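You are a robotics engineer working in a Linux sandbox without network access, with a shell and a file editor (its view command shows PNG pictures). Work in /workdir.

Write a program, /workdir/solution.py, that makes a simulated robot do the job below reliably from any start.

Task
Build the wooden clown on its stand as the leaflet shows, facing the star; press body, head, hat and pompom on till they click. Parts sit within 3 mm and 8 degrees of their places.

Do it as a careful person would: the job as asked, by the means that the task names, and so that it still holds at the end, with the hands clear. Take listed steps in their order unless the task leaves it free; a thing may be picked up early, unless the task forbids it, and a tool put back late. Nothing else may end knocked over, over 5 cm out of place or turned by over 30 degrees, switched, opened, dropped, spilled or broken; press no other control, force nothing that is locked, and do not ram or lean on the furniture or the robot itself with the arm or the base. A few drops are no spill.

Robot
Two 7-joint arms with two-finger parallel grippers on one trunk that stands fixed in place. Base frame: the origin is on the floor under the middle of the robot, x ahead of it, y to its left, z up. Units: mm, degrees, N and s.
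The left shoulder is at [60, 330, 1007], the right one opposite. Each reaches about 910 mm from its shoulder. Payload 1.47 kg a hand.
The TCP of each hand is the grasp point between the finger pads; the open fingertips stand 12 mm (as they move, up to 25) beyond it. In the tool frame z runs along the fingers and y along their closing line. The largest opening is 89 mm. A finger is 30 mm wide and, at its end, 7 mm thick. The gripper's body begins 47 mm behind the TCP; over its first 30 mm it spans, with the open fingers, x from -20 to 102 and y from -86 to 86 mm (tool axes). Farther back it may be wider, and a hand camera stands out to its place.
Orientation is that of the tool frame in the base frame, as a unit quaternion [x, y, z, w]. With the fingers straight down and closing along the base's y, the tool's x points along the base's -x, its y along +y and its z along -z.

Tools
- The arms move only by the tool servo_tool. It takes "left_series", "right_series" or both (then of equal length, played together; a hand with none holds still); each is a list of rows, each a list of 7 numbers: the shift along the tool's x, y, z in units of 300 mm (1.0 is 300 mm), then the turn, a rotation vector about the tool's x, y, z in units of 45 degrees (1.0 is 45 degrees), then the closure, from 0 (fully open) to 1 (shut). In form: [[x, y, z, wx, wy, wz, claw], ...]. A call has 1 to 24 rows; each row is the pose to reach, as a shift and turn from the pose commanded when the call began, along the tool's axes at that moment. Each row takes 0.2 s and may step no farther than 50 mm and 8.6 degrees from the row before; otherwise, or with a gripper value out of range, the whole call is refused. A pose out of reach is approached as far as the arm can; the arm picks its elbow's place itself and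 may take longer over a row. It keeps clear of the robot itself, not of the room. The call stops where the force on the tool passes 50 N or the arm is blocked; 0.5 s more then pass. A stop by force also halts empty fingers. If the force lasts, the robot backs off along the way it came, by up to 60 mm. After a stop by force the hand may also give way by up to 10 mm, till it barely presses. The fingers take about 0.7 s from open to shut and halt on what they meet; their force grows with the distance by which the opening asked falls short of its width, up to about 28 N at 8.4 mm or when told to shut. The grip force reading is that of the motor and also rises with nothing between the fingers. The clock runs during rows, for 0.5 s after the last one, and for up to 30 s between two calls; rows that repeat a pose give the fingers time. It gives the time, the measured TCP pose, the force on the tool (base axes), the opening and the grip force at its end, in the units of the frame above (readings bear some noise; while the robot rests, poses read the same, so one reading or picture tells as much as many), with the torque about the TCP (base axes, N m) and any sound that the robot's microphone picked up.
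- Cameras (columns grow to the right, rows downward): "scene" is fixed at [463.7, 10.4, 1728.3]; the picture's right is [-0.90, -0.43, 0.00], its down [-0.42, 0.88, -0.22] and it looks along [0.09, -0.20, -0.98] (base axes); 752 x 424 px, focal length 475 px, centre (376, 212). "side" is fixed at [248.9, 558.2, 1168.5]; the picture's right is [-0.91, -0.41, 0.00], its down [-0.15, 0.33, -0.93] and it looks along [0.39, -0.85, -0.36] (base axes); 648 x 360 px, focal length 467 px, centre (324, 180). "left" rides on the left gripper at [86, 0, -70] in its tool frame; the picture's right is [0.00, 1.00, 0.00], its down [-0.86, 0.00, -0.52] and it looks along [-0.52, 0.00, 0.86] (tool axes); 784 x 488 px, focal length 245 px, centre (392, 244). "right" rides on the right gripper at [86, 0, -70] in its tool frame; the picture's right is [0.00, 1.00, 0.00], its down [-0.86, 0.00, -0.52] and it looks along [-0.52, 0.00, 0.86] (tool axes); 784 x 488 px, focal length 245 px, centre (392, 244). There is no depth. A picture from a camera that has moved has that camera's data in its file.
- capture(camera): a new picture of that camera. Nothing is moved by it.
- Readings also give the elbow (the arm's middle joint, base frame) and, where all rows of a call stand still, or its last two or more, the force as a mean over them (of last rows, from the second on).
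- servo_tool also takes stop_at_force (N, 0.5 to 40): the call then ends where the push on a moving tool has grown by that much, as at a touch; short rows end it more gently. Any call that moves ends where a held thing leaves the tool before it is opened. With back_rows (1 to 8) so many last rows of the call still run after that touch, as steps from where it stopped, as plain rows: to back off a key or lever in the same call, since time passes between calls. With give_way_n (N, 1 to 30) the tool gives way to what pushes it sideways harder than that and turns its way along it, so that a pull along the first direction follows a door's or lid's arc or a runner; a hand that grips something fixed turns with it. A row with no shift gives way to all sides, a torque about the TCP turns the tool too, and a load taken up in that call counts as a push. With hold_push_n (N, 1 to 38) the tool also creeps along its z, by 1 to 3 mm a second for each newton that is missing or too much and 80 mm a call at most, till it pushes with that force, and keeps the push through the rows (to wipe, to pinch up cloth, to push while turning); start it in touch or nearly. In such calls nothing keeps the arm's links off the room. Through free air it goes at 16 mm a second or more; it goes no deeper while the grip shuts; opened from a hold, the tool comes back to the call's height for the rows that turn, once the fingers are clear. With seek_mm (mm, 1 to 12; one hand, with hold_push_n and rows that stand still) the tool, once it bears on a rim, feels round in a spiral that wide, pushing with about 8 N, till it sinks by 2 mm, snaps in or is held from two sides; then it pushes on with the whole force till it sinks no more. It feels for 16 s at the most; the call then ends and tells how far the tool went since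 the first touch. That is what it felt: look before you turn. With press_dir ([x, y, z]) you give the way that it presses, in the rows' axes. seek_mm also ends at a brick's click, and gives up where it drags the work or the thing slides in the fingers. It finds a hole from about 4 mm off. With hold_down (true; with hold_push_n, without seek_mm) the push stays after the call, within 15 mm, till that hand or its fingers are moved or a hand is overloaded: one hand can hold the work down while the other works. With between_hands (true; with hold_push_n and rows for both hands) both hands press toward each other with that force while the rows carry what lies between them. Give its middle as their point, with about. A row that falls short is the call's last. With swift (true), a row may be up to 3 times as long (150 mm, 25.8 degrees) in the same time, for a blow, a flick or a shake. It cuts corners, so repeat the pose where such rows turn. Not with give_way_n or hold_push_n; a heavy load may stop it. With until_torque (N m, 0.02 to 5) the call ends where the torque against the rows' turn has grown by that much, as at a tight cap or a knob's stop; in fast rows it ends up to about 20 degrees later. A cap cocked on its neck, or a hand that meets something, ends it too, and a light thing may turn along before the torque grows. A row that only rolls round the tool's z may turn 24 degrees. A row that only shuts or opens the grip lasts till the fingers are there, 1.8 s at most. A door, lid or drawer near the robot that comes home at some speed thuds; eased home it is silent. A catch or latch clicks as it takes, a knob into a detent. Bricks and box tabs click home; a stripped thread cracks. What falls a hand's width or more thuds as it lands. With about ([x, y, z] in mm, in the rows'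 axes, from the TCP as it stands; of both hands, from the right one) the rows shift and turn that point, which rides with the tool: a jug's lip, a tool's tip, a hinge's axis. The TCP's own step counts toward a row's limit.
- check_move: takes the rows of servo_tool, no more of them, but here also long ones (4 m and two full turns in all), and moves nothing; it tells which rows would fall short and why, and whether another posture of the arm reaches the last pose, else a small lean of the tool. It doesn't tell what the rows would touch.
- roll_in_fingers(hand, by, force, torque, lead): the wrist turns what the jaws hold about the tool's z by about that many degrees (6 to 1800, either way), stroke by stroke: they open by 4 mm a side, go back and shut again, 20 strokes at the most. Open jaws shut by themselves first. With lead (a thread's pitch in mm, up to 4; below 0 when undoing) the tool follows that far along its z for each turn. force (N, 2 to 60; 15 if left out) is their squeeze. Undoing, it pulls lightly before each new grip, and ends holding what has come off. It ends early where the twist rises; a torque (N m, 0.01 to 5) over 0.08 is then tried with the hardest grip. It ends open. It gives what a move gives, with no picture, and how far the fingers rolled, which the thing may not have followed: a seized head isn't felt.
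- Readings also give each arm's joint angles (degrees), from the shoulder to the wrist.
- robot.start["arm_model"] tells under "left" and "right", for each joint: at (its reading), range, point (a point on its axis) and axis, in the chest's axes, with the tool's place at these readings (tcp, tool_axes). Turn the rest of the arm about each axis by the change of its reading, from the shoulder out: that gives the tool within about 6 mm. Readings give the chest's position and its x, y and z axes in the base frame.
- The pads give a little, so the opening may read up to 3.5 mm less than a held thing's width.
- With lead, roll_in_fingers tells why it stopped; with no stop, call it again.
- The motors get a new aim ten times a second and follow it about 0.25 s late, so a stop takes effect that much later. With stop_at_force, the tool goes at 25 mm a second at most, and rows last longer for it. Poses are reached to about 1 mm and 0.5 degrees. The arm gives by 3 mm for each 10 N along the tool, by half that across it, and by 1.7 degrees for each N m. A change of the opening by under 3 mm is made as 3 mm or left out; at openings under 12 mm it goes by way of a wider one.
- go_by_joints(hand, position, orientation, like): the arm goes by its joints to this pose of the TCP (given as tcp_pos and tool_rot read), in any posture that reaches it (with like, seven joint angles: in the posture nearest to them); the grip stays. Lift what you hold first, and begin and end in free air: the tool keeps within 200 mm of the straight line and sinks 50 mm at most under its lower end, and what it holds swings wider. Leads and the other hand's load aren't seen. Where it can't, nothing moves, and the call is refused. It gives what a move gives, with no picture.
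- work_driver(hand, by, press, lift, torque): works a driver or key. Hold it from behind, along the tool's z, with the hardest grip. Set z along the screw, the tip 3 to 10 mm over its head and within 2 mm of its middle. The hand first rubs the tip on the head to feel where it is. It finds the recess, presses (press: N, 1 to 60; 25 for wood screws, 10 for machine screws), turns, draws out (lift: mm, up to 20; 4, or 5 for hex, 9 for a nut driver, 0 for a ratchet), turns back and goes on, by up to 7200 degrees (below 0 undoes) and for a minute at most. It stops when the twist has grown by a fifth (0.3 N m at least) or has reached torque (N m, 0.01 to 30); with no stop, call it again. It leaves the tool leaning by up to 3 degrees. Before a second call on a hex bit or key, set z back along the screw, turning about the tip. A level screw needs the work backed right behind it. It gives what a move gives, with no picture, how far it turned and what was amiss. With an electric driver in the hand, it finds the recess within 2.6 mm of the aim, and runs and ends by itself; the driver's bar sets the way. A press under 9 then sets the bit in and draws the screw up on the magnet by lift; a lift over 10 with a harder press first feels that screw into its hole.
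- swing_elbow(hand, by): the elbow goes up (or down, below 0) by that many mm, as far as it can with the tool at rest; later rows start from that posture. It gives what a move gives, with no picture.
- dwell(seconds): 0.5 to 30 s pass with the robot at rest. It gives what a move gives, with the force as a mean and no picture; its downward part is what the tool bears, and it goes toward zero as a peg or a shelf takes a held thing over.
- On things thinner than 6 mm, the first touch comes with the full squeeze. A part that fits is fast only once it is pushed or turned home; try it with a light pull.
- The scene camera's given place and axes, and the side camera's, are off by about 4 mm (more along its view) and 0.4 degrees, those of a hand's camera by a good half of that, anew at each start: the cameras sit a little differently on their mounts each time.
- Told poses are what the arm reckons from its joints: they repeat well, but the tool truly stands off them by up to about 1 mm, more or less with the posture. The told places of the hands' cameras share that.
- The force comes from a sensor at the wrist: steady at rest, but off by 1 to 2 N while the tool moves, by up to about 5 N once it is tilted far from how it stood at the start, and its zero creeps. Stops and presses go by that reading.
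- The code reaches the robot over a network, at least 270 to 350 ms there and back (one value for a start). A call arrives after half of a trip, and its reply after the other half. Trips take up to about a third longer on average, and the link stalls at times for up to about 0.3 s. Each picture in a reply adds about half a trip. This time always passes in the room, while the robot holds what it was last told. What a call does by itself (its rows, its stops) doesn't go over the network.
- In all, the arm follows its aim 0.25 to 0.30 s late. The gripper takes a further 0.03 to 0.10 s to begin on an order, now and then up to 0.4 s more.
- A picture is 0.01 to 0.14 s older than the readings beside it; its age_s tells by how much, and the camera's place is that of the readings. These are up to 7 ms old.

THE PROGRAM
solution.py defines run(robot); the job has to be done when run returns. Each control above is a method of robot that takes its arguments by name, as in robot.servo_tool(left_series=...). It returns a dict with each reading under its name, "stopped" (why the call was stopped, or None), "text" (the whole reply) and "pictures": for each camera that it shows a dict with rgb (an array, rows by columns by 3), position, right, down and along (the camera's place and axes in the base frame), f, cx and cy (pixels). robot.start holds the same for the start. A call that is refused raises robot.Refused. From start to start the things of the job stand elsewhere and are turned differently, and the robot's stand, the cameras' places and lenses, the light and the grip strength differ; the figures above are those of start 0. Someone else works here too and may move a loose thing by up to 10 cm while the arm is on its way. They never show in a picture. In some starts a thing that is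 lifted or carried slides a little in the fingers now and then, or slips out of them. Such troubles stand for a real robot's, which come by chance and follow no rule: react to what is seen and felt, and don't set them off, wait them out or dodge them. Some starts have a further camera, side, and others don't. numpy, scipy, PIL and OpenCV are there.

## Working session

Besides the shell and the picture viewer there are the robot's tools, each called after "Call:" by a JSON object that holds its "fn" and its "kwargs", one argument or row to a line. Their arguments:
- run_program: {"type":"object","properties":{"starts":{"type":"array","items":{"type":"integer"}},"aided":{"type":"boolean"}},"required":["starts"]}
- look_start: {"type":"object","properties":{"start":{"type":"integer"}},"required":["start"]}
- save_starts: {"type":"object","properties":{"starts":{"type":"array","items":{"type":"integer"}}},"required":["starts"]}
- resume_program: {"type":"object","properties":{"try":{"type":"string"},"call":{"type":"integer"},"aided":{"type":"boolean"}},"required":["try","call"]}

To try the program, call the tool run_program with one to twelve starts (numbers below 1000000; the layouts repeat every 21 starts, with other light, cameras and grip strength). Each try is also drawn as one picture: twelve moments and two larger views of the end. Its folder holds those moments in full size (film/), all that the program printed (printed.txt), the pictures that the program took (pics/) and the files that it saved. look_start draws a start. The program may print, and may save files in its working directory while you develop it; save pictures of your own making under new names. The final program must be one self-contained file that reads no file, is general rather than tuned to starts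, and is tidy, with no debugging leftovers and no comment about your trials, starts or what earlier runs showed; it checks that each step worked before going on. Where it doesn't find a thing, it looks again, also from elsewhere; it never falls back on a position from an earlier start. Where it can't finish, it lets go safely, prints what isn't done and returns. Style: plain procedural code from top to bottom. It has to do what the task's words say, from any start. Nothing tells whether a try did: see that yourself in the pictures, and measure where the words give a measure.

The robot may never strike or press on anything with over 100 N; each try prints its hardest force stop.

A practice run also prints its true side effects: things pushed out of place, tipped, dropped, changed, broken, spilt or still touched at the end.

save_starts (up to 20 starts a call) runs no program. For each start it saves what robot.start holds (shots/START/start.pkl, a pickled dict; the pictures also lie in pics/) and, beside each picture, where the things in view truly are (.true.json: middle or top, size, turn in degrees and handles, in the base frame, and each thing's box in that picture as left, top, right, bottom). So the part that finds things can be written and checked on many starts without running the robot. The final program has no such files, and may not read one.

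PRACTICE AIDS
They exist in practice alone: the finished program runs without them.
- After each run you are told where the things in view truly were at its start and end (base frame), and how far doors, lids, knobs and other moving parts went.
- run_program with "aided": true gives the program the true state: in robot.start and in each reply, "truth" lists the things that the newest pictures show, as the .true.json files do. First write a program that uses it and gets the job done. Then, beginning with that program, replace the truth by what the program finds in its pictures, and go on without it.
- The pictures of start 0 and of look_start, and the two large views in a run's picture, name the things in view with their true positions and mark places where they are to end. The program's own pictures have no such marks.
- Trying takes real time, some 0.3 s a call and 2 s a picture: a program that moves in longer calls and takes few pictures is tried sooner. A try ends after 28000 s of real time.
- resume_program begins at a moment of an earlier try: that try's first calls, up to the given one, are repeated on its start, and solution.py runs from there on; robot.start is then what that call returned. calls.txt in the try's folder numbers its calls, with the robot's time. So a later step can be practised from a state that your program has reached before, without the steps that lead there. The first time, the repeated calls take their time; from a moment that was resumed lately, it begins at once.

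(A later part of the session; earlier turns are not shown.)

```bash
cd /workdir && cat src/c_vision.py src/c_vision2.py | cut -c1-170
```

```text
# ---------------------------------------------------------------- pictures and colours

CAMERA_MOUNT = frame((85.6, 0, -70.4), turn('YZ', -31, 90))
MOUNT_DOUBT = np.repeat([2.5, 0.2], 3)
PLACE_DOUBT = 0.3      # how far a hand may be off its told place, from one posture to the next
ARM_DOUBT = 0.8        # and how far the whole arm may be
FINGER_EDGES = np.array([[(-12, 44.45, 11), (12, 44.45, 11)], [(-14.2, 44.5, -20), (-14.2, 44.5, 8)],
                         [(14.7, 47.5, 11.3), (14.7, 50.5, 11.3)], [(16, 51.1, 9), (16, 51.45, -1)]])
OWN_BODY_ROW = 412     # below this row a hand camera sees its own gripper
COLOUR_LINES = {       # ends of a line in (log red/green, log blue/green) relative to the table, and its width
    TABLE: ((0.0, 0.0), (0.015, -0.015), 0.035), WHITE: ((0.10, -0.05), (0.14, -0.09), 0.04),
    DARK: ((0.08, -0.02), (0.13, -0.07), 0.05), RED: ((0.65, -0.05), (2.4, 0.0), 0.18),
    BLUE: ((-0.22, 0.24), (-1.3, 0.6), 0.11), YELLOW: ((0.2, -0.8), (0.3, -1.9), 0.12),
    WOOD: ((0.25, -0.28), (0.42, -0.62), 0.07), GREEN: ((-0.5, -0.13), (-1.6, -0.25), 0.11)}


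def build_colour_table():
    """For every balanced colour, in 64 steps a channel, how likely each colour class is."""
    levels = np.log((np.arange(64) * 4 + 2 + 6.0) / 134)
    red, green, blue = (axis.ravel() for axis in np.meshgrid(levels, levels, levels, indexing='ij'))
    chroma, light = np.stack([red - green, blue - green], 1), (red + green + blue) / 3
    grain = 0.022 * np.exp(-light)
    likely = np.zeros((len(light), len(COLOUR_LINES)))
    for colour, (start, end, width) in COLOUR_LINES.items():
        line = np.subtract(end, start)
        along = np.clip((chroma - start) @ line / (line @ line), 0, 1)
        off = length(chroma - start - along[:, None] * line) / np.hypot(width, grain)
        likely[:, colour] = (1 + off ** 2 / 6) ** -4
    likely[:, TABLE] /= (1 + np.exp(-(light + 1.1) / 0.1)) * (1 + np.exp((light - 0.3) / 0.04))
    likely[:, WHITE] /= 1 + np.exp(-(light + 0.5) / 0.1)
    likely[:, DARK] /= 1 + np.exp((light + 0.25) / 0.06)
    MODELS['colours'] = (likely / (likely.sum(1, keepdims=True) + 0.003)).astype(np.float32)


def colour_index(rgb):
    steps = np.clip(rgb * 0.25, 0, 63).astype(np.int32)
    return (steps[..., 0] << 12) + (steps[..., 1] << 6) + steps[..., 2]


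def project(picture, points):
    """Pixels and depths of points (... x 3) in the base frame."""
    local = (points - picture['pose'][:3, 3]) @ picture['pose'][:3, :3]
    depth = np.maximum(local[..., 2], 1.0)
    return local[..., :2] / depth[..., None] * picture['f'] + picture['centre'], depth


def rays(picture, pixels):
    """The directions of pixels, scaled to unit depth."""
    flat = (pixels - picture['centre']) / picture['f']
    return np.concatenate([flat, np.ones(flat.shape[:-1] + (1,))], -1) @ picture['pose'][:3, :3].T


def within(picture, pixels, border=1):
    size = np.array([picture['raw'].shape[1], OWN_BODY_ROW if picture['hand'] else picture['raw'].shape[0]])
    return ((pixels >= border) & (pixels < size - border)).all(-1)


def index_at(picture, points):
    """The colours that a picture shows at these points, and whether it shows the points at all."""
    pixels, _ = project(picture, points)
    seen = within(picture, pixels)
    column, row = np.where(seen, pixels[..., 0], 0).astype(int), np.where(seen, pixels[..., 1], 0).astype(int)
    return picture['index'][row, column], seen & picture['clear'][row, column]


def table_colour(pictures):
    """The median colour of what lies low in front of the robot, which is mostly table."""
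    x, y = np.meshgrid(np.arange(520, 820, 4.0), np.arange(-450, 200, 4.0))
    spots = np.stack([x.ravel(), y.ravel(), np.full(x.size, ROOM['top'])], 1)
    samples = []
    for picture in pictures:
        pixels = project(picture, spots)[0]
        pixels = pixels[within(picture, pixels)].astype(int)
        samples.append(cv2.blur(picture['raw'], (3, 3))[pixels[:, 1], pixels[:, 0]] + 1.0)
    samples = np.concatenate(samples)
    return np.median(samples / samples[:, 1:2], 0) * np.median(samples[:, 1])


def develop(picture, table):
    """Balances a picture on the table's colour, and marks the pixels that the hands leave clear."""
    picture['rgb'] = picture['raw'] * (128 / table).astype(np.float32)
    picture['index'] = colour_index(cv2.GaussianBlur(picture['rgb'], (0, 0), 0.7))
    picture['clear'] = uncovered(picture, picture['hands'])


def uncovered(picture, bodies):
    """The pixels in which none of some bodies shows; bodies are (pieces, pose) pairs."""
    covered = np.zeros(picture['raw'].shape[:2], np.uint8)
    for pieces, pose in bodies:
        for piece in pieces:
            pixels, depth = project(picture, apply(pose, piece['corners']))
            if (depth > 5).all():
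                cv2.fillConvexPoly(covered, cv2.convexHull(pixels.astype(np.int32)), 1)
    return cv2.dilate(covered, np.ones((3, 3))) == 0


# ---------------------------------------------------------------- fitting models to outlines

def first_hits(origin, directions, bodies):
    """For each ray the depth of the first piece met, and that piece."""
    depth, met = np.full(len(directions), np.inf), np.full(len(directions), None, object)
    axis = unit(unit(directions).mean(0))
    cone = np.arccos(np.clip((unit(directions) @ axis).min(), -1, 1))
    for pieces, pose in bodies:
        start, way = (origin - pose[:3, 3]) @ pose[:3, :3], directions @ pose[:3, :3]
        offsets = np.array([piece['middle'] for piece in pieces]) - start
        ranges = length(offsets)
        spans = np.arcsin(np.minimum(1, np.array([piece['radius'] for piece in pieces]) / ranges))
        spans[spans > 1.57] = np.pi
        for i in np.flatnonzero(np.radians(angle_between(offsets, axis @ pose[:3, :3])) < cone + spans):
            near = np.flatnonzero(unit(way) @ offsets[i] >= np.cos(spans[i]) * ranges[i])
            planes = pieces[i]['planes']
            slope = way[near] @ planes[:, :3].T + 1e-12
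            cross = -(planes[:, :3] @ start + planes[:, 3]) / slope
            enter = np.where(slope < 0, cross, -np.inf).max(1)
            hit = (enter < np.where(slope > 0, cross, np.inf).min(1)) & (enter > 5) & (enter < depth[near])
            depth[near[hit]], met[near[hit]] = enter[hit], pieces[i]
    return depth, met


def outline(picture, pieces, pose, others, spacing=2.0):
    """The visible stretches of a model's outline at which the colour changes."""
    rows = []
    for piece in pieces:
        pixels, depth = project(picture, apply(pose, piece['corners']))
        if depth.min() < 20 or not piece['weight']:
            continue
        ring = cv2.convexHull(pixels.astype(np.float32), returnPoints=False)[:, 0]
        following = np.roll(ring, -1)
        sides = pixels[following] - pixels[ring]
        run = np.r_[0, np.cumsum(length(sides))]
        count = int(np.clip(run[-1] / spacing, 10, 90))
        marks = (np.arange(count) + 0.5) / count * run[-1]
        side = np.searchsorted(run, marks) - 1
        share = (marks - run[side]) / length(sides)[side]
        a, b = ring[side], following[side]
        share = share * depth[a] / (share * depth[a] + (1 - share) * depth[b])
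        points = piece['corners'][a] + share[:, None] * (piece['corners'][b] - piece['corners'][a])
        rows.append((points, unit(sides[side])[:, ::-1] * [1, -1], np.full(count, piece, object),
                     np.c_[a, b, share],  # DEV
                     ))
    if not rows:
        return None
    points, normals, owner = (np.concatenate([row[i] for row in rows]) for i in range(3))
    pixels, depth = project(picture, apply(pose, points))
    probes = np.concatenate([pixels - 0.5 * normals, pixels + 1.2 * normals])
    reach, met = first_hits(picture['pose'][:3, 3], rays(picture, probes), [(pieces, pose)] + others)
    count = len(points)
    good = within(picture, pixels, 4)
    for i in np.flatnonzero(good):
        beyond = met[count + i]
        hidden = reach[count + i] < depth[i] - 4
        alike = beyond is not None and set(beyond['colours']) & set(owner[i]['colours'])
        good[i] = met[i] is owner[i] and not hidden and not alike
    if good.sum() < 3:
        return None
    colours = np.zeros((good.sum(), len(COLOUR_LINES)), np.float32)
    for i, piece in enumerate(owner[good]):
        colours[i, list(piece['colours'])] = 1
    rough = np.array([piece['rough'] for piece in owner[good]])
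    return dict(points=points[good], normals=normals[good], pixels=pixels[good], colours=colours, pose=pose,
                fuzzy=rough > 0.5, coarse=np.hypot(1, rough * picture['f'] / depth[good]),
                owner=owner[good], between=np.concatenate([row[3] for row in rows])[good],  # DEV
                weights=np.array([piece['weight'] for piece in owner[good]]))


def find_edges(picture, line, reach):
    """For each point of an outline: how many coarse pixels out the picture's edge lies, and how well it fits."""
    steps = np.arange(-reach - 3, reach + 3.1, 0.5)
    outward = line['normals'] * line['coarse'][:, None]
    profile = 0
    for side in (-0.8, 0, 0.8):
        spots = (line['pixels'] + side * outward[:, ::-1] * [1, -1] - 0.5)[:, None] + outward[:, None] * steps[:, None]
        profile = profile + cv2.remap(picture['rgb'], spots.astype(np.float32), None, cv2.INTER_LINEAR,
                                      borderMode=cv2.BORDER_REPLICATE) / 3
    own = (MODELS['colours'][colour_index(profile)] * line['colours'][:, None]).sum(2)
    middle = np.arange(6, len(steps) - 6)
    drop = sum(own[:, middle - k] - own[:, middle + k] for k in (2, 3, 4, 5)) / 4
    drop[line['colours'].sum(1) == 0] = 0.7
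    profile[line['fuzzy']] = 25 * own[line['fuzzy'], :, None]
    slope = length(profile[:, 4:] + profile[:, 3:-1] - profile[:, 1:-3] - profile[:, :-4]) / 3
    before, peak, after = (slope[:, middle - 2 + k] for k in (-1, 0, 1))
    fitness = (peak >= before) * (peak > after) * peak / (peak + 12) * (0.1 + np.clip(drop, 0, 0.9))
    best = (fitness * np.exp(-0.5 * (steps[middle] / reach) ** 2)).argmax(1)
    pick = np.arange(len(best)), best
    fraction = 0.5 * (before[pick] - after[pick]) / np.minimum(before[pick] - 2 * peak[pick] + after[pick], -1e-6)
    return steps[middle][best] + 0.5 * np.clip(fraction, -1, 1), fitness[pick]


def bodies_in(picture, things):
    return picture['hands'] + [(MODELS[thing['kind']]['pieces'], thing['pose']) for thing in things]


def finger_outline(picture):
    """The straight edges that a camera sees of its own open fingers."""
    shares = np.linspace(0, 1, 10)[:, None]
    points = np.concatenate([start + shares * (end - start) for start, end in FINGER_EDGES])
    ways = np.repeat(unit(FINGER_EDGES[:, 1] - FINGER_EDGES[:, 0]), len(shares), 0)
    points, ways = np.r_[points, points * [1, -1, 1]], np.r_[ways, ways * [-1, 1, -1]]
    tool = picture['told'] @ invert(CAMERA_MOUNT)
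    pixels = project(picture, apply(tool, points))[0]
    normals = unit(project(picture, apply(tool, points + ways))[0] - pixels)[:, ::-1] * [1, -1]
    return dict(points=points, normals=normals, pixels=pixels, weights=np.full(len(points), 0.5),
                colours=np.eye(len(COLOUR_LINES))[[DARK] * len(points)], pose=tool,
                fuzzy=np.zeros(len(points), bool), coarse=np.ones(len(points)))


def edge_slopes(picture, line):
    """An outline's points in the base frame, and how far each moves outward in the picture per mm."""
    points = apply(line['pose'], line['points'])
    flat = (line['pixels'] - picture['centre']) / picture['f']
    local = np.c_[line['normals'], -(line['normals'] * flat).sum(1)]
    scale = picture['f'] / project(picture, points)[1] / line['coarse']
    return points, local @ picture['pose'][:3, :3].T * scale[:, None]


def fit(pictures, things, leeways, around=(), reaches=(6, 4, 3, 2, 2), anchor=None, calibrate=False):
    """Moves the things' poses until their outlines lie on the edges in the pictures.

    A leeway is (axes, shifts, turns): how far a thing may well be from where it is thought to be,
    along and about those axes.  Each picture may have been taken a little off its told place; the
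    poses come out as the anchor hand reckons them.  When calibrating, the cameras' mounts are
    fitted too.  Each thing gets 'shown', how many points of its outline are in view, and
    'support', the share of them that was found.
    """
    first = [thing['pose'].copy() for thing in things]
    slip_at, mount_at = 6 * len(things), 6 * len(things) + 3 * len(pictures)
    size = mount_at + 12
    prior = np.zeros((size, size))
    for t, (axes, shifts, turns) in enumerate(leeways):
        prior[6 * t:, 6 * t:][:3, :3] = axes / np.square(shifts) @ axes.T
        prior[6 * t:, 6 * t:][3:6, 3:6] = axes / np.square(turns) @ axes.T
    shared = np.array([[a['hand'] == b['hand'] != anchor for a in pictures] for b in pictures]) * ARM_DOUBT ** 2
    shared = shared + np.eye(len(pictures)) * PLACE_DOUBT ** 2
    prior[slip_at:mount_at, slip_at:mount_at] = np.kron(np.linalg.inv(shared), np.eye(3))
    prior[mount_at:, mount_at:] = np.diag(np.tile(MOUNT_DOUBT, 2) ** -2)
    slips = np.zeros((len(pictures), 3))
    for reach in reaches:
        blocks = []
        for p, picture in enumerate(pictures):
            picture['pose'] = picture['told'] @ ARMS[picture['hand']]['mount']
            for t, thing in list(enumerate(things)) + [(-1, None)] * calibrate:
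                view = picture if thing is None else dict(picture, pose=shifted(picture['pose'], slips[p]))
                if thing is None:
                    line = finger_outline(view)
                else:
                    others = bodies_in(view, [other for other in [*things, *around] if other is not thing])
                    line = outline(view, MODELS[thing['kind']]['pieces'], thing['pose'], others)
                if line is None:
                    continue
                points, push = edge_slopes(view, line)
                slopes = np.zeros((len(points), size))
                if thing is not None:
                    slopes[:, 6 * t:][:, :6] = np.c_[push, np.radians(np.cross(points - centre_of(thing), push))]
                    slopes[:, slip_at + 3 * p:][:, :3] = -push
                if calibrate:
                    axes, lever = view['pose'][:3, :3], points - view['pose'][:3, 3]
                    slopes[:, mount_at + 6 * HANDS.index(view['hand']):][:, :6] = -np.c_[
                        push @ axes, np.radians(np.cross(lever, push) @ axes)]
                blocks.append((slopes, *find_edges(view, line, reach), line['weights'], np.full(len(points), t)))
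                if 'record' in DEV: DEV['record'].append((reach, view, thing, line, push, blocks[-1]))  # DEV
        if not blocks:
            for thing in things:
                thing.update(support=0.0, shown=0)
            return
        slopes, offset, fitness, weights, owner = (np.concatenate(column) for column in zip(*blocks))
< truncated lines 267-270 >
...tenate(drift + [slips.ravel()] + mounts)
        step = np.zeros(size)
        for _ in range(4):
            trust = weights * fitness / (1 + ((offset - slopes @ step) / (0.3 * reach)) ** 2)
            weighted = slopes.T * trust
            step = np.linalg.solve(weighted @ slopes + prior, weighted @ offset - prior @ drift)
        if 'record' in DEV: DEV['system'] = (weighted @ slopes + prior, prior @ drift, trust)  # DEV
        slips += step[slip_at:mount_at].reshape(-1, 3)
        for hand, change in zip(HANDS, step[mount_at:].reshape(2, 6) * calibrate):
            ARMS[hand]['mount'] = ARMS[hand]['mount'] @ frame(change[:3], from_vector(change[3:]))
        found = np.minimum(fitness / 0.3, 1) * (np.abs(offset - slopes @ step) < 1.3)
        spread = np.linalg.inv(weighted @ slopes + prior)  # DEV
        DEV['slips'], DEV['mount_spread'], DEV['rms'] = slips, np.sqrt(np.diag(spread))[mount_at:], np.sqrt((trust * (offset - slopes @ step) ** 2).sum() / trust.sum())  
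        for t, thing in enumerate(things):
            thing['pose'] = nudged(thing['kind'], thing['pose'], step[6 * t:6 * t + 6])
            thing['shown'] = (owner == t).sum()
            thing['support'] = found[owner == t].sum() / (thing['shown'] + 5)
            thing['spread'] = np.sqrt(np.diag(spread)[6 * t:6 * t + 6])  # DEV
    for picture in pictures:
        picture['pose'] = picture['told'] @ ARMS[picture['hand']]['mount']


def centre_of(thing):
    return apply(thing['pose'], MODELS[thing['kind']]['middle'][None])[..., 0, :]


def nudged(kind, poses, steps):
    """Poses shifted by steps[..., :3] and turned about the part's middle by steps[..., 3:]."""
    middle = MODELS[kind]['middle']
    rotation = from_vector(steps[..., 3:]) @ poses[..., :3, :3]
    return frame(poses[..., :3, :3] @ middle + poses[..., :3, 3] + steps[..., :3] - rotation @ middle, rotation)
# ---------------------------------------------------------------- finding things

SEARCH_ORDER = ('rack', 'stand', 'balloon', 'body', 'head', 'ruff', 'hair', 'hat', 'shoe', 'shoe', 'arm', 'arm',
                'bead', 'bead', 'frill', 'frill', 'pompom')
SURE = dict(rack=1.3, stand=1.1, balloon=1.4, body=1.35, head=1.3, ruff=1.35, hair=1.45, hat=1.1, shoe=1.45, arm=1.35,
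            bead=1.1, frill=1.15, pompom=1.35)       # scores from which a find is beyond doubt
LYING = ('body', 'head', 'arm')
SLABS = ('stand', 'rack')
MAIN_COLOURS = dict(rack=[WOOD], stand=[DARK], balloon=[GREEN], body=[BLUE], head=[WHITE], ruff=[WHITE], hair=[RED],
                    hat=[BLUE, YELLOW, WOOD], shoe=[RED], arm=[YELLOW], bead=[BLUE, YELLOW, WOOD], frill=[WHITE], pompom=[WHITE, DARK])


def likeness(pictures, kind, poses):
    """How well a part at each of these poses agrees with the colours in and round its image."""
    model = MODELS[kind]
    points = apply(poses, model['probes']).astype(np.float32)
    normals = (model['normals'] @ np.swapaxes(poses[:, :3, :3], 1, 2)).astype(np.float32)
    main = MODELS['colours'][:, MAIN_COLOURS[kind]].sum(1)
    inner, inner_count, outer, outer_count = 0, 0.05, 0, 0.05
    for picture in pictures:
        facing = (unit(picture['pose'][:3, 3] - points) * normals).sum(-1)
        index, seen = index_at(picture, points)
        weight = seen * np.maximum(facing, 0) * model['weights']
        agreement = MODELS['colours'][index, model['colours']]
        if len(MAIN_COLOURS[kind]) > 1:
            agreement = 0.4 * agreement + 0.6 * main[index]
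        inner = inner + (weight * (agreement - 0.7 * MODELS['colours'][index, TABLE])).sum(1)
        inner_count = inner_count + weight.sum(1)
        index, seen = index_at(picture, points + (3 + 4 * (kind in SLABS)) * normals)
        weight = seen * (np.abs(facing) < 0.3) * model['weights']
        outer = outer + (weight * (main[index] - 0.5 * MODELS['colours'][index, TABLE])).sum(1)
        outer_count = outer_count + weight.sum(1)
    middles = apply(poses, model['middle'][None])[:, 0]
    on_table = (middles[:, 0] > ROOM['front'] - 10) & (edge_gap(middles) > 3)
    return np.where(on_table, inner / inner_count - 0.5 * outer / outer_count, -1)


def ground(points):
    """The height at which things rest below some points: on the table, the stand's plate or the rack."""
    height = np.full(points.shape[:-1], ROOM['top'])
    for thing in known_things():
        if thing['kind'] in SLABS:
            size = MODELS[thing['kind']]['pieces'][0]['corners'].max(0)
            local = (points - thing['pose'][:3, 3]) @ thing['pose'][:3, :2]
            height[(np.abs(local) < size[:2] - 1.5).all(-1)] = ROOM['top'] + size[2]
    return height


def set_on_table(kind, rotations, middles, lifts=0.0, anywhere=False):
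    """Poses with these rotations, the part's middle over these spots and its lowest point on the table or ground."""
    model = MODELS[kind]
    poses = frame(middles - rotations @ model['middle'], rotations)
    hull = apply(poses, model['hull'])
    poses[..., 2, 3] += lifts + ((ground(hull) if anywhere else ROOM['top']) - hull[..., 2]).max(-1)
    return poses


def view_past(picture, things, anywhere):
    """A picture without some known things; in a search anywhere, the bare plate and rack count as table."""
    bodies, index = list(picture['hands']), picture['index']
    for thing in things:
        pieces = MODELS[thing['kind']]['pieces']
        if anywhere and thing['kind'] in SLABS:
            bare = MODELS['colours'][index, pieces[0]['colours'][0]] > 0.4
            bare &= ~uncovered(picture, [(pieces[:1], thing['pose'])])
            index, pieces = np.where(bare, colour_index(np.full(3, 128)), index), pieces[1:]
        bodies.append((pieces, thing['pose']))
    return dict(picture, index=index, clear=uncovered(picture, bodies))


def likely_spots(pictures, kind, height, near, reach, anywhere):
    """Places over the table where the pictures agree on a part's main colours."""
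    spots = np.mgrid[ROOM['front']:880:4, ROOM['wall']:280:4, height:height + 1].reshape(3, -1).T
    spots = spots[(length(spots[:, :2] - near[:2]) < reach) & (edge_gap(spots) > 6)]
    spots[:, 2] += (ground(spots) - ROOM['top']) * anywhere
    votes, views = np.zeros(len(spots)), 0.7
    for picture in pictures:
        index, seen = index_at(picture, spots)
        votes, views = votes + seen * MODELS['colours'][index][:, MAIN_COLOURS[kind]].sum(1), views + seen
    votes, found = votes / views, []
    while len(votes) and votes.max() > 0.2 and len(found) < 40:
        around = length(spots - spots[votes.argmax()])
        close = around < MODELS[kind]['radius']
        found.append(np.average(spots[close], 0, votes[close] ** 3))
        votes[(length(spots - found[-1]) < 0.8 * MODELS[kind]['radius']) | (around < 6)] = 0
    return found


def scatter(kind, spot, rests, count):
    """Rotations and middles of a part resting anyhow near a spot."""
    return (turn('Z', RNG.uniform(0, 360, count)) @ rests[RNG.integers(len(rests), size=count)],
            spot + RNG.normal(0, 0.15 * MODELS[kind]['radius'], (count, 3)))


def anneal(pictures, kind, spot, rests, anywhere):
    """The pose near a spot that best agrees with the pictures: one of rest, unless the part may be leaning."""
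    model, leaning = MODELS[kind], anywhere or kind in ('arm', 'balloon')
    count = 150 if len(rests) > 1 else 80
    rotations, middles = scatter(kind, spot, rests, count)
    lifts = np.full(count, 2.0 * (kind == 'balloon'))
    for scale in np.geomspace(1, 0.1, 12 if len(rests) > 1 else 8):
        poses = set_on_table(kind, rotations, middles, lifts, anywhere)
        scores = likeness(pictures, kind, poses)
        best = np.argsort(-scores)[np.arange(count) % max(2, int(count * 0.2 * scale))]
        fresh = np.arange(count) >= 2
        free = (RNG.random(count) < 0.4) * fresh * leaning
        swings = RNG.normal(0, 20 * scale, (count, 3)) * np.c_[free, free, fresh]
        swings[:, 2] += 180 * fresh * (RNG.random(count) < 0.1)
        rotations = from_vector(swings * [1, 1, 0]) @ turn('Z', swings[:, 2]) @ rotations[best]
        middles = middles[best] + RNG.normal(0, (2 + 0.12 * model['radius']) * scale, (count, 3)) * fresh[:, None]
        lifts = np.maximum(0, lifts[best] + RNG.normal(0, 4 * scale, count) * free)
    return poses[scores.argmax()], scores.max()


def clearance(thing):
    """How high a thing's lowest point is over the ground."""
    hull = apply(thing['pose'], MODELS[thing['kind']]['hull'])
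    return (hull[:, 2] - (ROOM['top'] if thing['kind'] in SLABS else ground(hull))).min()


def leeway_at_rest(thing):
    """A thing that stands flat on the ground is kept so; any other may lie anyhow."""
    standing = abs(thing['pose'][2, 2]) > 0.9999 and abs(clearance(thing)) < 1.5
    return (np.eye(3), (5, 5, 0.2), (0.05, 0.05, 15)) if standing else (np.eye(3), (5, 5, 2), (10, 10, 15))


def spin_to_marks(pictures, thing, around):
    """Turns a head or an arm about its axis if its marks agree far better with the pictures then; tells if so.

    The thing gets 'marked', how clearly the marks were seen where they belong.
    """
    model, (colour, axis) = MODELS[thing['kind']], SPINS[thing['kind']]
    angles = (np.arange(0, 360, 6.0) + 180) % 360 - 180
    poses = thing['pose'] @ axis @ frame(rotation=turn('Z', angles)) @ invert(axis)
    points, facings = apply(poses, model['marks']), model['facings'] @ np.swapaxes(poses[:, :3, :3], 1, 2)
    plain = [piece for piece in model['pieces'] if colour not in piece['colours']]
    votes = np.zeros(len(angles))
    for picture in pictures:
        eye = picture['pose'][:3, 3]
        index, seen = index_at(picture, points)
        weights = seen * np.maximum(0, (unit(eye - points) * facings).sum(-1))
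        shown = np.nonzero(weights)
        if len(shown[0]):
            bodies = bodies_in(picture, around) + [(plain, thing['pose'])]
            depth, met = first_hits(eye, unit(points[shown] - eye), bodies)
            alike = np.array([piece is not None and colour in piece['colours'] for piece in met])
            weights[shown] *= (depth > length(points[shown] - eye) - 1.5) & ~alike
            closeness = min(1, 160 / length(centre_of(thing) - eye))
            votes += 5 * closeness * (weights * (MODELS['colours'][index, colour] - 0.35)).mean(1)
    best = (votes - np.abs(angles) / 1000).argmax()
    best = best * (votes[best] > votes[0] + 0.25)
    if best: log('  spin', thing['kind'], 'by %.0f votes %.2f against %.2f' % (angles[best], votes[best], votes[0]))  # DEV
    DEV['votes'] = votes  # DEV
    thing.update(pose=poses[best], marked=votes[best])
    return best > 0


def refine(pictures, thing, around, reaches=(6, 4, 3, 2, 2), anchor=None, leeway=None):
    """Fits a single thing to the pictures and scores it."""
    fit(pictures, [thing], [leeway or leeway_at_rest(thing)], around, reaches, anchor)
    if thing['kind'] in SPINS and spin_to_marks(pictures, thing, around):
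        fit(pictures, [thing], [leeway or leeway_at_rest(thing)], around, reaches, anchor)
    thing['score'] = likeness(pictures, thing['kind'], thing['pose'][None])[0] + thing['support']
    return thing


def best_spin(pictures, thing, around, rests):
    """Tries turns about a thing's middle that mainly move its small features, and keeps the best fit."""
    kind, angles = thing['kind'], np.arange(0, 360, 8.0)
    for _ in range(2 if len(rests) > 1 else int(kind in ('stand', 'shoe'))):
        axes = thing['pose'][:3, :3]
        spins = [turn('Z', [180]) @ axes]
        if len(rests) > 1:
            spins += [axes @ turn(axis, angles) @ turn('Y', flip) for axis in 'XZ' for flip in (0, 180)]
            spins += [scatter(kind, 0, rests, 500)[0]]
        spins = np.concatenate(spins)
        spins = spins[angle_between(spins[:, :, 1], axes[:, 1]) > 15]
        poses = frame(centre_of(thing) - spins @ MODELS[kind]['middle'], spins)
        rival = refine(pictures, dict(kind=kind, pose=poses[likeness(pictures, kind, poses).argmax()]), around)
        if rival['score'] < thing['score']:
            break
        thing = rival
    return thing


def settle(pictures, thing, around):
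    """Lays a find flat on the ground if it nearly lies so.  A shoe's outline tells which way up it is."""
    kind, axes = thing['kind'], thing['pose'][:3, :3]
    if abs(axes[2, 2]) < 0.94 or kind in ('arm', 'balloon'):
        return thing
    flats = []
    for over in (0, 180)[:1 + (kind == 'shoe')]:
        turned = axes @ turn('Y', over)
        up = np.sign(turned[2, 2]) * UP
        turned = from_vector(unit(np.cross(turned[:, 2], up)) * angle_between(turned[:, 2], up)) @ turned
        flat = dict(kind=kind, pose=set_on_table(kind, turned, centre_of(thing), anywhere=True))
        flats.append(refine(pictures, flat, around))
    flat = max(flats, key=lambda flat: flat['support'] + 0.015 * flat['pose'][2, 2])
    log('  settle', kind, 'tilt %.0f support %.2f score %.2f ->' % (angle_between(axes[:, 2], UP), thing['support'], thing['score']), ['%.0f %.2f %.2f' % (f['pose'][2, 2]
    return flat if flat['support'] > thing['support'] - 0.07 and flat['score'] > thing['score'] - 0.25 else thing


def look_for(pictures, kind, around, near=np.zeros(3), reach=np.inf, anywhere=False, seeds=5):
    """The best find of a part among things already known, or None.  A part that may be anywhere may lie anyhow."""
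    model = MODELS[kind]
    views = [view_past(picture, around, anywhere) for picture in pictures]
    rests = model['rests'] if anywhere or kind in LYING else np.eye(3)[None]
    main = model['probes'][np.isin(model['colours'], MAIN_COLOURS[kind])]
    height = np.percentile(apply(set_on_table(kind, rests, np.zeros(3)), main)[..., 2], 60)
    spots, finds = [], []
    for spot in likely_spots(views, kind, height, near, reach, anywhere):
        close = sorted((view for view in views if within(view, project(view, spot)[0], 15)),
                       key=lambda view: project(view, spot)[1])[:7]
        if close:
            poses = set_on_table(kind, *scatter(kind, spot, rests, 30), anywhere=anywhere)
            spots.append((likeness(close, kind, poses).max(), spot, close))
    spots.sort(key=lambda spot: -spot[0])
    candidates = [(*anneal(close, kind, spot, rests, anywhere), close) for _, spot, close in spots[:seeds]]
    candidates.sort(key=lambda candidate: -candidate[1])
    for pose, score, close in candidates[:4]:
        if score < max(0.15, candidates[0][1] - 0.3):
            break
        thing = refine(close, dict(kind=kind, pose=pose), around)
        if thing['support'] > 0.3:
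            thing = best_spin(close, thing, around, rests)
            thing = settle(close, thing, around) if anywhere else thing
        finds.append(thing)
    for thing in finds: log('  candidate', kind, centre_of(thing), 'tilt %.0f score %.2f support %.2f' % (angle_between(thing['pose'][:3, 2], UP), thing['score'], thing['
    return max(finds, key=lambda thing: thing['score'], default=None)
```

```bash
cd /workdir && ./lg 015_start10 0 | tail -75
```

```text
[668|106] pressed F [-2. -0.3 14.8] moved [-0.5 -0.1 -1.3] asked [ -3.3 -0.4 -13.2] CLICK
[673|107] SEAT body side 0.3 height 0.0 tilt 0.3 spin -0.3 None TRUE [ 0. 0. 97.] tilt 0 yaw 0
[703|119] == arm shove left tilt 40 width None
[748|123] found again arm [712.3 66.6 747.7] score 1.67 <err [-1.7 -0.1 -0.3] tilt 127/126 yaw 0>
[777|137] == arm shove left tilt 51 width None
[823|141] found again arm [712.3 66.5 747.7] score 1.67 <err [-1.7 -0.2 -0.3] tilt 126/126 yaw 0>
[850|150] == arm pick left tilt 4 
[874|150] SETBACK the left hand got no hold of the arm
[901|158] == arm pick right tilt 60 
[932|159] == arm pass left tilt 24 
[949|162] SETBACK the arm has slid in the fingers
[949|166] == arm pass left tilt 32 
[990|171] SETBACK the left hand got no hold of the arm
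[990|174] == arm pass left tilt 31 
[1024|178] == arm mount left tilt 31 
[1078|182] SEAT arm side 1.0 height -0.9 tilt 2.5 spin -0.3 None TRUE [-38. -0.3 100. ] tilt 6 yaw -180
[1108|188] == arm pick left tilt 62 
[1130|189] == arm mount left tilt 45 
[1184|197] SEAT arm side 0.7 height 0.0 tilt 3.6 spin -1.5 None TRUE [ 38. -0.7 100. ] tilt 6 yaw -2
[1184|198] == ruff pick right tilt 30 
[1212|199] == ruff mount right tilt 30 
[1260|204] SEAT ruff side 0.5 height 1.1 tilt 1.0 spin 0.0 None TRUE [ 0. 1. 117.] tilt 0 yaw -102
[1287|229] == head pick left tilt 27 
[1332|230] == head pass right tilt 15 
[1365|235] == head mount right tilt 15 
[1430|241] HEARD snap
[1430|241] pressed F [0.1 0.3 7.5] moved [-0.6 -0.2 -5. ] asked [ -2.3 -0.7 -13.2] CLICK
[1436|241] SEAT head side 2.0 height -0.2 tilt 0.1 spin -0.2 None TRUE [ -0.1 -3. 151. ] tilt 0 yaw 0
[1436|242] == hair pick right tilt 30 
[1465|244] == hair mount right tilt 30 
[1508|248] SEAT hair side 0.6 height -0.4 tilt 0.8 spin 0.0 None TRUE [ -1. -1. 166.] tilt 0 yaw 138
[1508|250] == hat pick right tilt 45 
[1536|251] == hat mount right tilt 45 
[1587|257] HEARD snap
[1587|257] pressed F [-0.8 -1.2 5. ] moved [ 0.4 -0.3 -1.4] asked [-0.1 -0.1 -4.4] CLICK
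[1592|257] SEAT hat side 0.1 height 0.5 tilt 0.2 spin 0.0 None TRUE [ 0. 0. 186.] tilt 0 yaw -17
[1592|259] == pompom pick right tilt 45 
[1631|265] == pompom mount right tilt 45 
[1676|270] SETBACK the pompom missed its peg
[1676|271] == pompom mount right tilt 60 
[1711|274] SETBACK the pompom has slid in the fingers
[1778|302] found again pompom [592.6 -79.6 747.2] score 1.79 <err [-1.2 -1.3 -1.1] tilt 109/107 yaw 0>
[1794|305] == pompom pick right tilt 9 
[1811|306] == pompom mount right tilt 105 
[1855|310] SETBACK the pompom missed its peg
[1855|310] == pompom mount right tilt 104 
[1894|314] SETBACK the pompom missed its peg
[1894|314] == pompom mount right tilt 104 
[1940|318] SETBACK the pompom missed its peg
[1940|341] == pompom set down right tilt 48 
[2004|372] == pompom pick left tilt 6 
[2052|372] == pompom set down left tilt 60 
[2088|375] == pompom pick right tilt 2 
[2112|376] == pompom mount right tilt 90 
[2168|380] SETBACK the pompom is not seen in the right hand
[2182|384] found again pompom [ 557.5 -170.1 747. ] score 1.60 <err [-0.5 -2. -0. ] tilt 0/108 yaw 0>
[2202|413] == pompom pick right tilt 16 
[2252|413] SETBACK the pompom slipped out of the right hand
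[2268|417] found again pompom [ 560.2 -153.8 747.7] score 1.86 <err [-0.8 -0.7 -0.6] tilt 109/108 yaw 0>
[2283|420] == pompom pick right tilt 0 
[2304|420] == pompom mount right tilt 105 
[2352|425] SETBACK the pompom missed its peg
[2352|425] == pompom mount right tilt 105 
[2397|428] SETBACK the pompom missed its peg
[2397|429] == pompom mount right tilt 105 
[2442|432] SETBACK the pompom missed its peg
[2442|452] == pompom set down right tilt 48 
[2504|456] == pompom pick left tilt 11 
[2527|456] == pompom mount left tilt 90 
[2568|459] SETBACK the pompom missed its peg
[2568|459] == pompom mount left tilt 90 
[2604|462] SETBACK the pompom missed its peg
[2604|462] == pompom mount left tilt 93 
[2646|466] SETBACK the pompom missed its peg
[2646|487] == pompom set down left tilt 36 
```

```bash
cd /workdir && ./lg 015_start10 2 1590 1715 | grep -v "hop\|candidate" | cut -c1-220
```

```text
[1590|257] glide right [ 695.8 -125.5 937.4] err [0. 0. 0.1] F [ 0.5 -0.3 0. ] w 37.4 
[1592|257] glide right [ 672.8 -103.9 968.1] err [ 0. -0.4 -1.1] F [ 0.3 -0.1 -0.8] w 37.4 
[1592|257] picture p215 right hat mount
[1592|257] picture p216 left hat mount
[1592|257] fitted hat 0.83/412 <err [-0.3 -1.3 -0.4] tilt 0/0 yaw 0> stand 0.86/122 <err [-0.6 -1.1 -1.2] tilt 0/0 yaw 0> head 0.70/55 <err [-0.2 -1.4 -0.9] tilt 0/0 yaw -0> spread [0.3 0.3 0.5 0.4 0.6 4.9]
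[1592|257] SEAT hat side 0.1 height 0.5 tilt 0.2 spin 0.0 None TRUE [ 0. 0. 186.] size [29.0, 29.0, 33.0] tilt 0 yaw -17
[1592|259] plan pompom right total 2.4 first 1.1 grips 104 14
[1592|259] == pompom pick right tilt 45 width 17.0
[1592|264] route right by [0, np.int32(62), np.int32(1)] of 97 tries 2
[1607|265] route left by [0, np.int32(143), np.int32(135), np.int32(1)] of 215 tries 1
[1623|265] glide right [616.6 169.8 801.4] err [-0.1 0. 0. ] F [ 0.7 0.2 -0.4] w 37.4 
[1623|265] picture p217 right pompom pick
[1623|265] still there? pompom support 0.89 of 43 moved [ 0.3 -2. 0. ] [0. 0. 0.1] <err [ 0.4 -2.9 -0.1] tilt 0/0 yaw 0>
[1625|265] glide right [622.5 174.6 792.8] err [-0.8 0.6 -0.1] F [0.2 0.3 0.4] w 37.4 
[1627|265] glide right [641.6 189.4 769.3] err [ 0.7 0.1 -0.2] F [ 0.2 0.3 -0.1] w 37.4 
[1629|265] glide right [641.6 189.4 769.8] err [0. 0. 0.5] F [0.4 0.3 0. ] w 17.3 
[1629|265] gripped pompom opening 17.3 of 17.0
[1631|265] glide right [641.4 189.2 804. ] err [-0.2 -0.2 -0.8] F [ 0.5 0.1 -0.2] w 17.3 
[1631|265] picture p218 right pompom pick
[1631|265] rival score 0.93 support 0.63 against 0.96 0.63 <err [ 0.9 -2.2 0. ] tilt 0/0 yaw 0>
[1631|265] rival score 0.69 support 0.32 against 0.96 0.63 <err [-1.4 -0.6 -3.4] tilt 27/0 yaw 0>
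[1631|265] hold pompom 1 support 0.63 of 39 score 0.96 shift [0.2 0.2 0.1] turn [-0. -0. 0.] <err [ 0.9 -2.3 0.1] tilt 0/0 yaw 0> 
[1631|265] == pompom mount right tilt 45 width 17.0
[1631|265] route right by [0, np.int32(61), np.int32(1)] of 145 tries 3
[1637|266] picture p219 right pompom mount
[1637|266] still there? stand support 0.77 of 23 moved [-0.5 0.6 -0. ] [ 0. -0. 0.1] <err [-1.1 -0.4 -1.2] tilt 0/0 yaw 0>
[1643|266] watch left no. 0 cost 4.9 range 111 slope 87 azimuth -104
[1643|266] picture p220 left pompom mount
[1643|267] route left by [0, np.int32(43), np.int32(1)] of 55 tries 1
[1651|267] watch left no. 0 cost 4.4 range 123 slope 76 azimuth -9
[1651|267] picture p221 left pompom mount
[1651|267] picture p222 right pompom mount
[1651|268] rival score 0.54 support 0.29 against 0.62 0.35 <err [ 0.7 -0.2 0.4] tilt 1/1 yaw 0>
[1651|268] rival score 0.73 support 0.27 against 0.62 0.35 <err [ -1. -1.1 -12.8] tilt 9/1 yaw 0>
[1651|268] hold pompom 3 support 0.35 of 89 score 0.62 shift [ 0.2 -0.1 1.1] turn [-0. -0. -0.] <err [ 0.4 -0.3 0.1] tilt 0/1 yaw 0> 
[1651|268] fitted pompom 0.35/99 <err [ 0.5 -0.3 -0.6] tilt 1/1 yaw 0> stand 0.81/123 <err [-0.6 -0. -1.1] tilt 0/0 yaw 0> hat 0.95/550 <err [-0.8 0.1 -0.3] tilt 0/0 yaw 0> spread [0.4 0.4 0.4 1.1 1.2 1.2]
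[1651|268] line up: shift [-1.3 0.1 -9. ] swing 0.7
[1655|268] glide right [ 694. -133.3 977.6] err [ 0.2 -1.2 -0.1] F [ 0.4 0.2 -0.1] w 17.3 
[1656|268] glide right [ 694.3 -131.8 977.5] err [ 0.5 0.3 -0.2] F [0.6 0. 0.1] w 17.3 
[1656|268] picture p223 left pompom mount
[1656|268] picture p224 right pompom mount
[1656|268] rival score 0.97 support 0.55 against 0.87 0.45 <err [ 0.2 -1.3 -3.4] tilt 1/0 yaw 0>
[1656|268] rival score 0.97 support 0.52 against 0.87 0.45 <err [ 0.1 -0.5 -4.8] tilt 15/0 yaw 0>
[1656|268] hold pompom 2 support 0.45 of 68 score 0.87 shift [-1.4 -0. 0.8] turn [-0. 0.1 -0. ] <err [ 0.5 -1.1 -2.3] tilt 0/0 yaw 0> 
[1656|269] fitted pompom 0.53/69 <err [ 0.4 -1.1 -3.3] tilt 0/0 yaw 0> stand 0.76/28 <err [-0.8 0.2 -1.1] tilt 0/0 yaw 0> hat 0.87/318 <err [-0.3 -0.2 -0.1] tilt 0/0 yaw 0> spread [0.4 0.4 0.6 1.2 1.2 1.2]
[1656|269] line up: shift [ 0.4 -0.2 3. ] swing 0.1
[1659|269] glide right [ 694.5 -131.8 980.7] err [-0.5 0.4 0.2] F [ 0.5 0.4 -0.5] w 17.3 
[1661|269] glide right [ 694.4 -131.8 979.8] err [-0.6 0.4 -0.7] F [ 0.5 0. -0.5] w 17.3 
[1661|269] picture p225 left pompom mount
[1661|269] picture p226 right pompom mount
[1661|269] rival score 1.03 support 0.58 against 0.96 0.54 <err [-0.2 -1.1 -5.3] tilt 4/0 yaw 0>
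[1661|269] rival score 1.00 support 0.50 against 0.96 0.54 <err [-0.5 -0.2 -6.5] tilt 14/0 yaw 0>
[1661|269] hold pompom 2 support 0.54 of 74 score 0.96 shift [-1.3 -0. 0.9] turn [-0. 0.1 -0. ] <err [ 0. -1. -4.2] tilt 0/0 yaw 0> 
[1661|269] fitted pompom 0.59/74 <err [-0. -0.9 -5. ] tilt 0/0 yaw 0> stand 0.72/29 <err [-1.2 0.4 -1.1] tilt 0/0 yaw 0> hat 0.88/314 <err [-0.4 -0.2 0. ] tilt 0/0 yaw 0> spread [0.4 0.4 0.6 1.2 1.2 1.2]
[1661|269] line up: shift [ 0.7 -0.2 2.9] swing 0.2
[1663|269] glide right [ 694.4 -132.1 983.1] err [-0.8 -0.1 0.2] F [ 0.2 0. -0.1] w 17.3 
[1664|269] glide right [ 696.1 -131.9 982.8] err [ 0.9 0.1 -0.1] F [ 0.7 0.1 -0.1] w 17.3 
[1664|269] picture p227 left pompom mount
[1664|269] picture p228 right pompom mount
[1664|270] rival score 1.00 support 0.52 against 0.93 0.50 <err [-0.6 -1.2 -8.1] tilt 1/0 yaw 0>
[1664|270] rival score 1.04 support 0.49 against 0.93 0.50 <err [-0.6 -1.2 -8.7] tilt 4/0 yaw 0>
[1664|270] hold pompom 2 support 0.50 of 81 score 0.93 shift [-1.3 0.1 1.1] turn [-0. 0.1 -0. ] <err [-0.6 -1.1 -6.9] tilt 0/0 yaw 0> 
[1664|270] fitted pompom 0.47/84 <err [-0.5 -1.1 -7.8] tilt 0/0 yaw 0> stand 0.73/29 <err [-1.2 0.4 -1.1] tilt 0/0 yaw 0> hat 0.86/313 <err [-0.3 -0.2 0.3] tilt 0/0 yaw 0> spread [0.4 0.3 0.6 1.2 1.2 1.2]
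[1664|270] line up: shift [-0.6 -0. 3. ] swing 0.3
[1667|270] glide right [ 695. -132.6 986. ] err [-0.5 -0.8 0.1] F [ 0.2 0.3 -0.2] w 17.3 
[1668|270] glide right [ 695.2 -131.2 985.6] err [-0.3 0.6 -0.3] F [ 0.6 0. -0.2] w 17.3 
[1668|270] picture p229 left pompom mount
[1671|270] glide right [ 695.8 -131.4 974.7] err [ 0.3 0.4 -0.2] F [0.5 0.4 0.2] w 17.3 
[1672|270] glide right [ 695.8 -131.6 975. ] err [0.3 0.2 0.1] F [0.4 0.5 0.3] w 17.3 
[1672|270] picture p230 right pompom mount
[1672|270] picture p231 left pompom mount
[1672|270] rival score 0.82 support 0.50 against 0.80 0.49 <err [ 0.4 -1. -7.2] tilt 1/1 yaw 0>
[1672|270] rival score 1.10 support 0.61 against 0.80 0.49 <err [ 0.5 0.2 -1.7] tilt 17/1 yaw 0>
[1672|270] hold pompom 2 support 0.61 of 72 score 1.10 shift [ 4.6 -1. -4.2] turn [ 3. -15.7 6.4] <err [ 0.5 0.2 -1.7] tilt 17/1 yaw 0> LOOSE SLID 
[1672|270] fitted pompom 0.62/70 <err [ 0.8 -0.2 -1.6] tilt 17/1 yaw 0> stand 0.71/32 <err [-1.1 0.5 -1.1] tilt 0/0 yaw 0> hat 0.88/314 <err [-0.3 -0.1 -0.1] tilt 0/0 yaw 0> spread [0.4 0.4 0.5 1.2 1.1 1.2]
[1672|270] descended pompom side 1.5 height 7.0 of 0 tilt 17.3 spin 0.0 hand [0.6 0.5 0. ] F [0.4 0.5 0.3]
[1676|270] glide right [ 695.6 -132.7 996.8] err [-0.5 -1.3 0.9] F [ 0.5 -0.2 -0.3] w 17.3 
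[1676|270] SETBACK the pompom missed its peg
[1676|271] plan pompom right total 0.7 first 0.0 grips 105 1
[1676|271] == pompom mount right tilt 60 width 17.0
[1682|271] route right by [0, np.int32(86), np.int32(85), np.int32(1)] of 108 tries 7
[1689|271] picture p232 right pompom mount
[1689|271] still there? stand support 0.68 of 18 moved [ 0.7 -1.5 0. ] [0. 0. 0.6] <err [-0.4 -0.9 -1.1] tilt 0/0 yaw 1>
[1689|272] route left by [0, np.int32(32), np.int32(7), np.int32(1)] of 47 tries 10
[1700|272] watch left no. 0 cost 5.2 range 126 slope 79 azimuth -76
[1700|272] picture p233 left pompom mount
[1700|274] route left by [0, np.int32(5), np.int32(34), np.int32(1)] of 41 tries 10
[1711|274] watch left no. 0 cost 7.7 range 151 slope 96 azimuth -34
[1711|274] picture p234 left pompom mount
[1711|274] picture p235 right pompom mount
[1711|274] rival score 0.62 support 0.38 against 0.53 0.33 <err [ 0.7 -1.5 -0.5] tilt 3/16 yaw 0>
[1711|274] rival score 1.03 support 0.53 against 0.53 0.33 <err [-0.4 0.3 8.4] tilt 29/16 yaw 0>
[1711|274] hold pompom 3 support 0.53 of 63 score 1.03 shift [ 6.6 -0.3 -6. ] turn [ -0.5 -29.1 1.2] <err [-0.4 0.3 8.4] tilt 29/16 yaw 0> LOOSE SLID 
[1711|274] SETBACK the pompom has slid in the fingers
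```

```bash
cd /workdir && ./lg 015_start10 2 1790 1860 | grep -v "hop\|candidate" | cut -c1-220
```

```text
[1794|304] watch right no. 0 cost 3.9 range 105 slope 56 azimuth 70
[1794|304] picture p240 right pompom mount
[1794|304] settle pompom tilt 0 support 0.79 score 1.41 -> ['1 0.78 1.38']
[1794|305] inspected pompom score 1.45 <err [-1.1 -2.9 -1.5] tilt 96/107 yaw 0>
[1794|305] plan pompom right total 3.6 first 1.5 grips 104 11
[1794|305] == pompom pick right tilt 9 width 17.0
[1794|306] route right by [0, np.int32(2), np.int32(1)] of 141 tries 0
[1803|306] glide right [591.7 -80.8 813.8] err [0.1 0. 0. ] F [ 0.3 0.5 -0.3] w 38.9 
[1803|306] picture p241 right pompom pick
[1803|306] still there? pompom support 0.87 of 45 moved [ 0.8 -0.1 0. ] [ 0. -0. 0.2] <err [-0.2 -3.1 -1.5] tilt 96/107 yaw 0>
[1805|306] glide right [592.8 -82.1 802.6] err [-0.5 0.2 0.4] F [0.4 0.3 0. ] w 38.9 
[1807|306] glide right [595.6 -87.2 769. ] err [ 0.2 -0.4 -0.6] F [0.6 0.6 0.2] w 38.9 
[1809|306] glide right [595.4 -87.2 768.9] err [-0.2 0. -0.1] F [0.5 0.5 0.1] w 18.0 
[1809|306] gripped pompom opening 18.0 of 17.0
[1811|306] glide right [595.7 -86.8 803.6] err [ 0.3 0.4 -0.3] F [ 0.5 0.4 -0.2] w 18.0 
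[1811|306] picture p242 right pompom pick
[1811|306] rival score 1.04 support 0.71 against 0.98 0.64 <err [-0.2 -1.7 -3. ] tilt 97/107 yaw 0>
[1811|306] rival score 1.03 support 0.69 against 0.98 0.64 <err [-1.4 -0. -5.1] tilt 116/107 yaw 0>
[1811|306] hold pompom 1 support 0.64 of 42 score 0.98 shift [-0. 0.2 0.4] turn [ 0. -0. 0.] <err [ 0.3 -2.6 -1.6] tilt 97/107 yaw 0> 
[1811|306] == pompom mount right tilt 105 width 17.0
[1811|307] route right by [0, np.int32(87), np.int32(9), np.int32(1)] of 126 tries 18
[1819|307] picture p243 right pompom mount
[1819|307] still there? stand support 0.00 of 0 moved [0. 0. 0.] [0. 0. 0.] <err [-0.4 -0.9 -1.1] tilt 0/0 yaw 1>
[1827|307] watch left no. 0 cost 7.9 range 218 slope 44 azimuth -40
[1827|308] picture p244 left pompom mount
[1827|309] route left by [0, np.int32(26), np.int32(1)] of 45 tries 9
[1839|309] watch left no. 0 cost 11.0 range 175 slope 96 azimuth -84
[1839|309] picture p245 left pompom mount
[1839|309] picture p246 right pompom mount
[1839|309] rival score 0.58 support 0.32 against 0.59 0.30 <err [ 0.5 -1.5 -0.3] tilt 10/130 yaw 0>
[1839|309] rival score 0.55 support 0.24 against 0.59 0.30 <err [-6. 3.7 5.8] tilt 7/130 yaw 0>
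[1839|309] hold pompom 3 support 0.30 of 96 score 0.59 shift [-0.2 0.2 0.2] turn [ 0. 0.1 -0.1] <err [-0.1 -1. -0.2] tilt 0/130 yaw 0> 
[1842|309] fitted pompom 0.27/96 <err [-0.3 -1.4 -0.5] tilt 0/130 yaw 0> stand 0.00/0 <err [-0.4 -0.9 -1.1] tilt 0/0 yaw 1> hat 0.89/333 <err [-0.4 -0.9 0.2] tilt 0/0 yaw 0> spread [0.5 0.5 0.5 1.2 1.2 1.2]
[1842|309] line up: shift [-1.1 1.5 -9.4] swing 0.2
[1844|309] glide right [ 683.7 -112. 958.7] err [ 0.3 0.5 -1. ] F [ 0.2 0.1 -0.6] w 18.0 
[1845|309] glide right [ 683. -113. 960.3] err [-0.4 -0.5 0.6] F [ 0.2 0. -0.4] w 18.0 
[1845|309] picture p247 left pompom mount
[1845|309] picture p248 right pompom mount
[1845|309] rival score 0.64 support 0.34 against 0.64 0.36 <err [ 0.7 -2.1 -0.9] tilt 8/130 yaw 0>
[1845|309] rival score 0.93 support 0.46 against 0.64 0.36 <err [-5.9 5.8 5.8] tilt 51/130 yaw 0>
[1845|309] hold pompom 2 support 0.36 of 64 score 0.64 shift [0.1 0.2 0. ] turn [ 0. 0.1 -0.1] <err [ 0.4 -1.9 -0.7] tilt 0/130 yaw 0> 
[1845|310] fitted pompom 0.36/67 <err [ 0.5 -2.2 -1. ] tilt 0/130 yaw 0> stand 0.00/0 <err [-0.4 -0.9 -1.1] tilt 0/0 yaw 1> hat 0.90/339 <err [-0.4 -0.8 0. ] tilt 0/0 yaw 0> spread [0.6 0.5 0.4 1.2 1.2 1.2]
[1845|310] line up: shift [ 0.1 0.5 -0. ] swing 0.3
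[1848|310] glide right [ 683.5 -111.9 961. ] err [ 0.1 -0. 1.1] F [ 0.7 0.1 -0.5] w 18.0 
[1850|310] glide right [ 684. -111.9 955.6] err [ 0.6 -0. 6.7] F [0.9 0.2 0.4] w 18.0 stopped in row 7 (right hand): the force on the tool changed by as much as was asked; the 
[1852|310] glide right [ 683.3 -111.9 955.7] err [-0.1 -0. 6.8] F [1.1 0.2 0.6] w 18.0 stopped in row 4 (right hand): the force on the tool changed by as much as was asked; the 
[1852|310] picture p249 right pompom mount
[1852|310] picture p250 left pompom mount
[1852|310] rival score 0.85 support 0.44 against 0.78 0.41 <err [ 0.5 -1.6 -0.2] tilt 2/130 yaw 0>
[1852|310] rival score 0.90 support 0.39 against 0.78 0.41 <err [-3.1 5.3 5. ] tilt 56/130 yaw 0>
[1852|310] hold pompom 2 support 0.41 of 56 score 0.78 shift [ 0.2 -0.1 -0.1] turn [ 0. 0. -0.2] <err [ 0.7 -1.8 -0.5] tilt 0/130 yaw 0> 
[1852|310] fitted pompom 0.43/58 <err [ 0.8 -1.9 -0.4] tilt 1/130 yaw 0> stand 0.00/0 <err [-0.4 -0.9 -1.1] tilt 0/0 yaw 1> hat 0.90/332 <err [ 0.3 -1.4 -0.3] tilt 0/0 yaw 0> spread [0.6 0.5 0.5 1.2 1.2 1.2]
[1852|310] descended pompom side 0.7 height 7.0 of 0 tilt 0.4 spin 0.0 hand [ 0.2 -0.2 6.6] F [1.1 0.2 0.6]
[1855|310] glide right [ 683.3 -112.2 970.2] err [-0.3 -0.2 0.3] F [ 0.9 0.2 -0.3] w 18.0 
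[1855|310] SETBACK the pompom missed its peg
[1855|310] plan pompom right total 1.9 first 0.0 grips 105 1
[1855|310] == pompom mount right tilt 104 width 17.0
```

```bash
cd /workdir && cat crop.py && ./py crop.py pompom 015_start10:218,220,221,222,223,224,227,228,230,231,238,239,240,244,245
```

```text
from dev import *
# crop.py kind run:n,n,n[:state] ...
ims=[]
for spec in sys.argv[2:]:
  run,ns,*st=spec.split(':')
  for n in map(int,ns.split(',')):
    s=restore(run,'p%03d'%(int(st[0]) if st else n)); p=pics(run,n)[0]
    cands=[t for t in THINGS if t['kind']==sys.argv[1] and t['pose'] is not None]
    part=next((t for t in cands if holder_of(t)),None) or min(cands,key=lambda t:length(project(p,centre_of(t))[0]-p['centre']))
    a=show(p,[part],known_things(part),half=MODELS[part['kind']]['radius']*1.15+5,size=260,label='%s %d %s'%(run[-2:],n,p['hand'])); ims.append(a)
sheet(ims,5)
```

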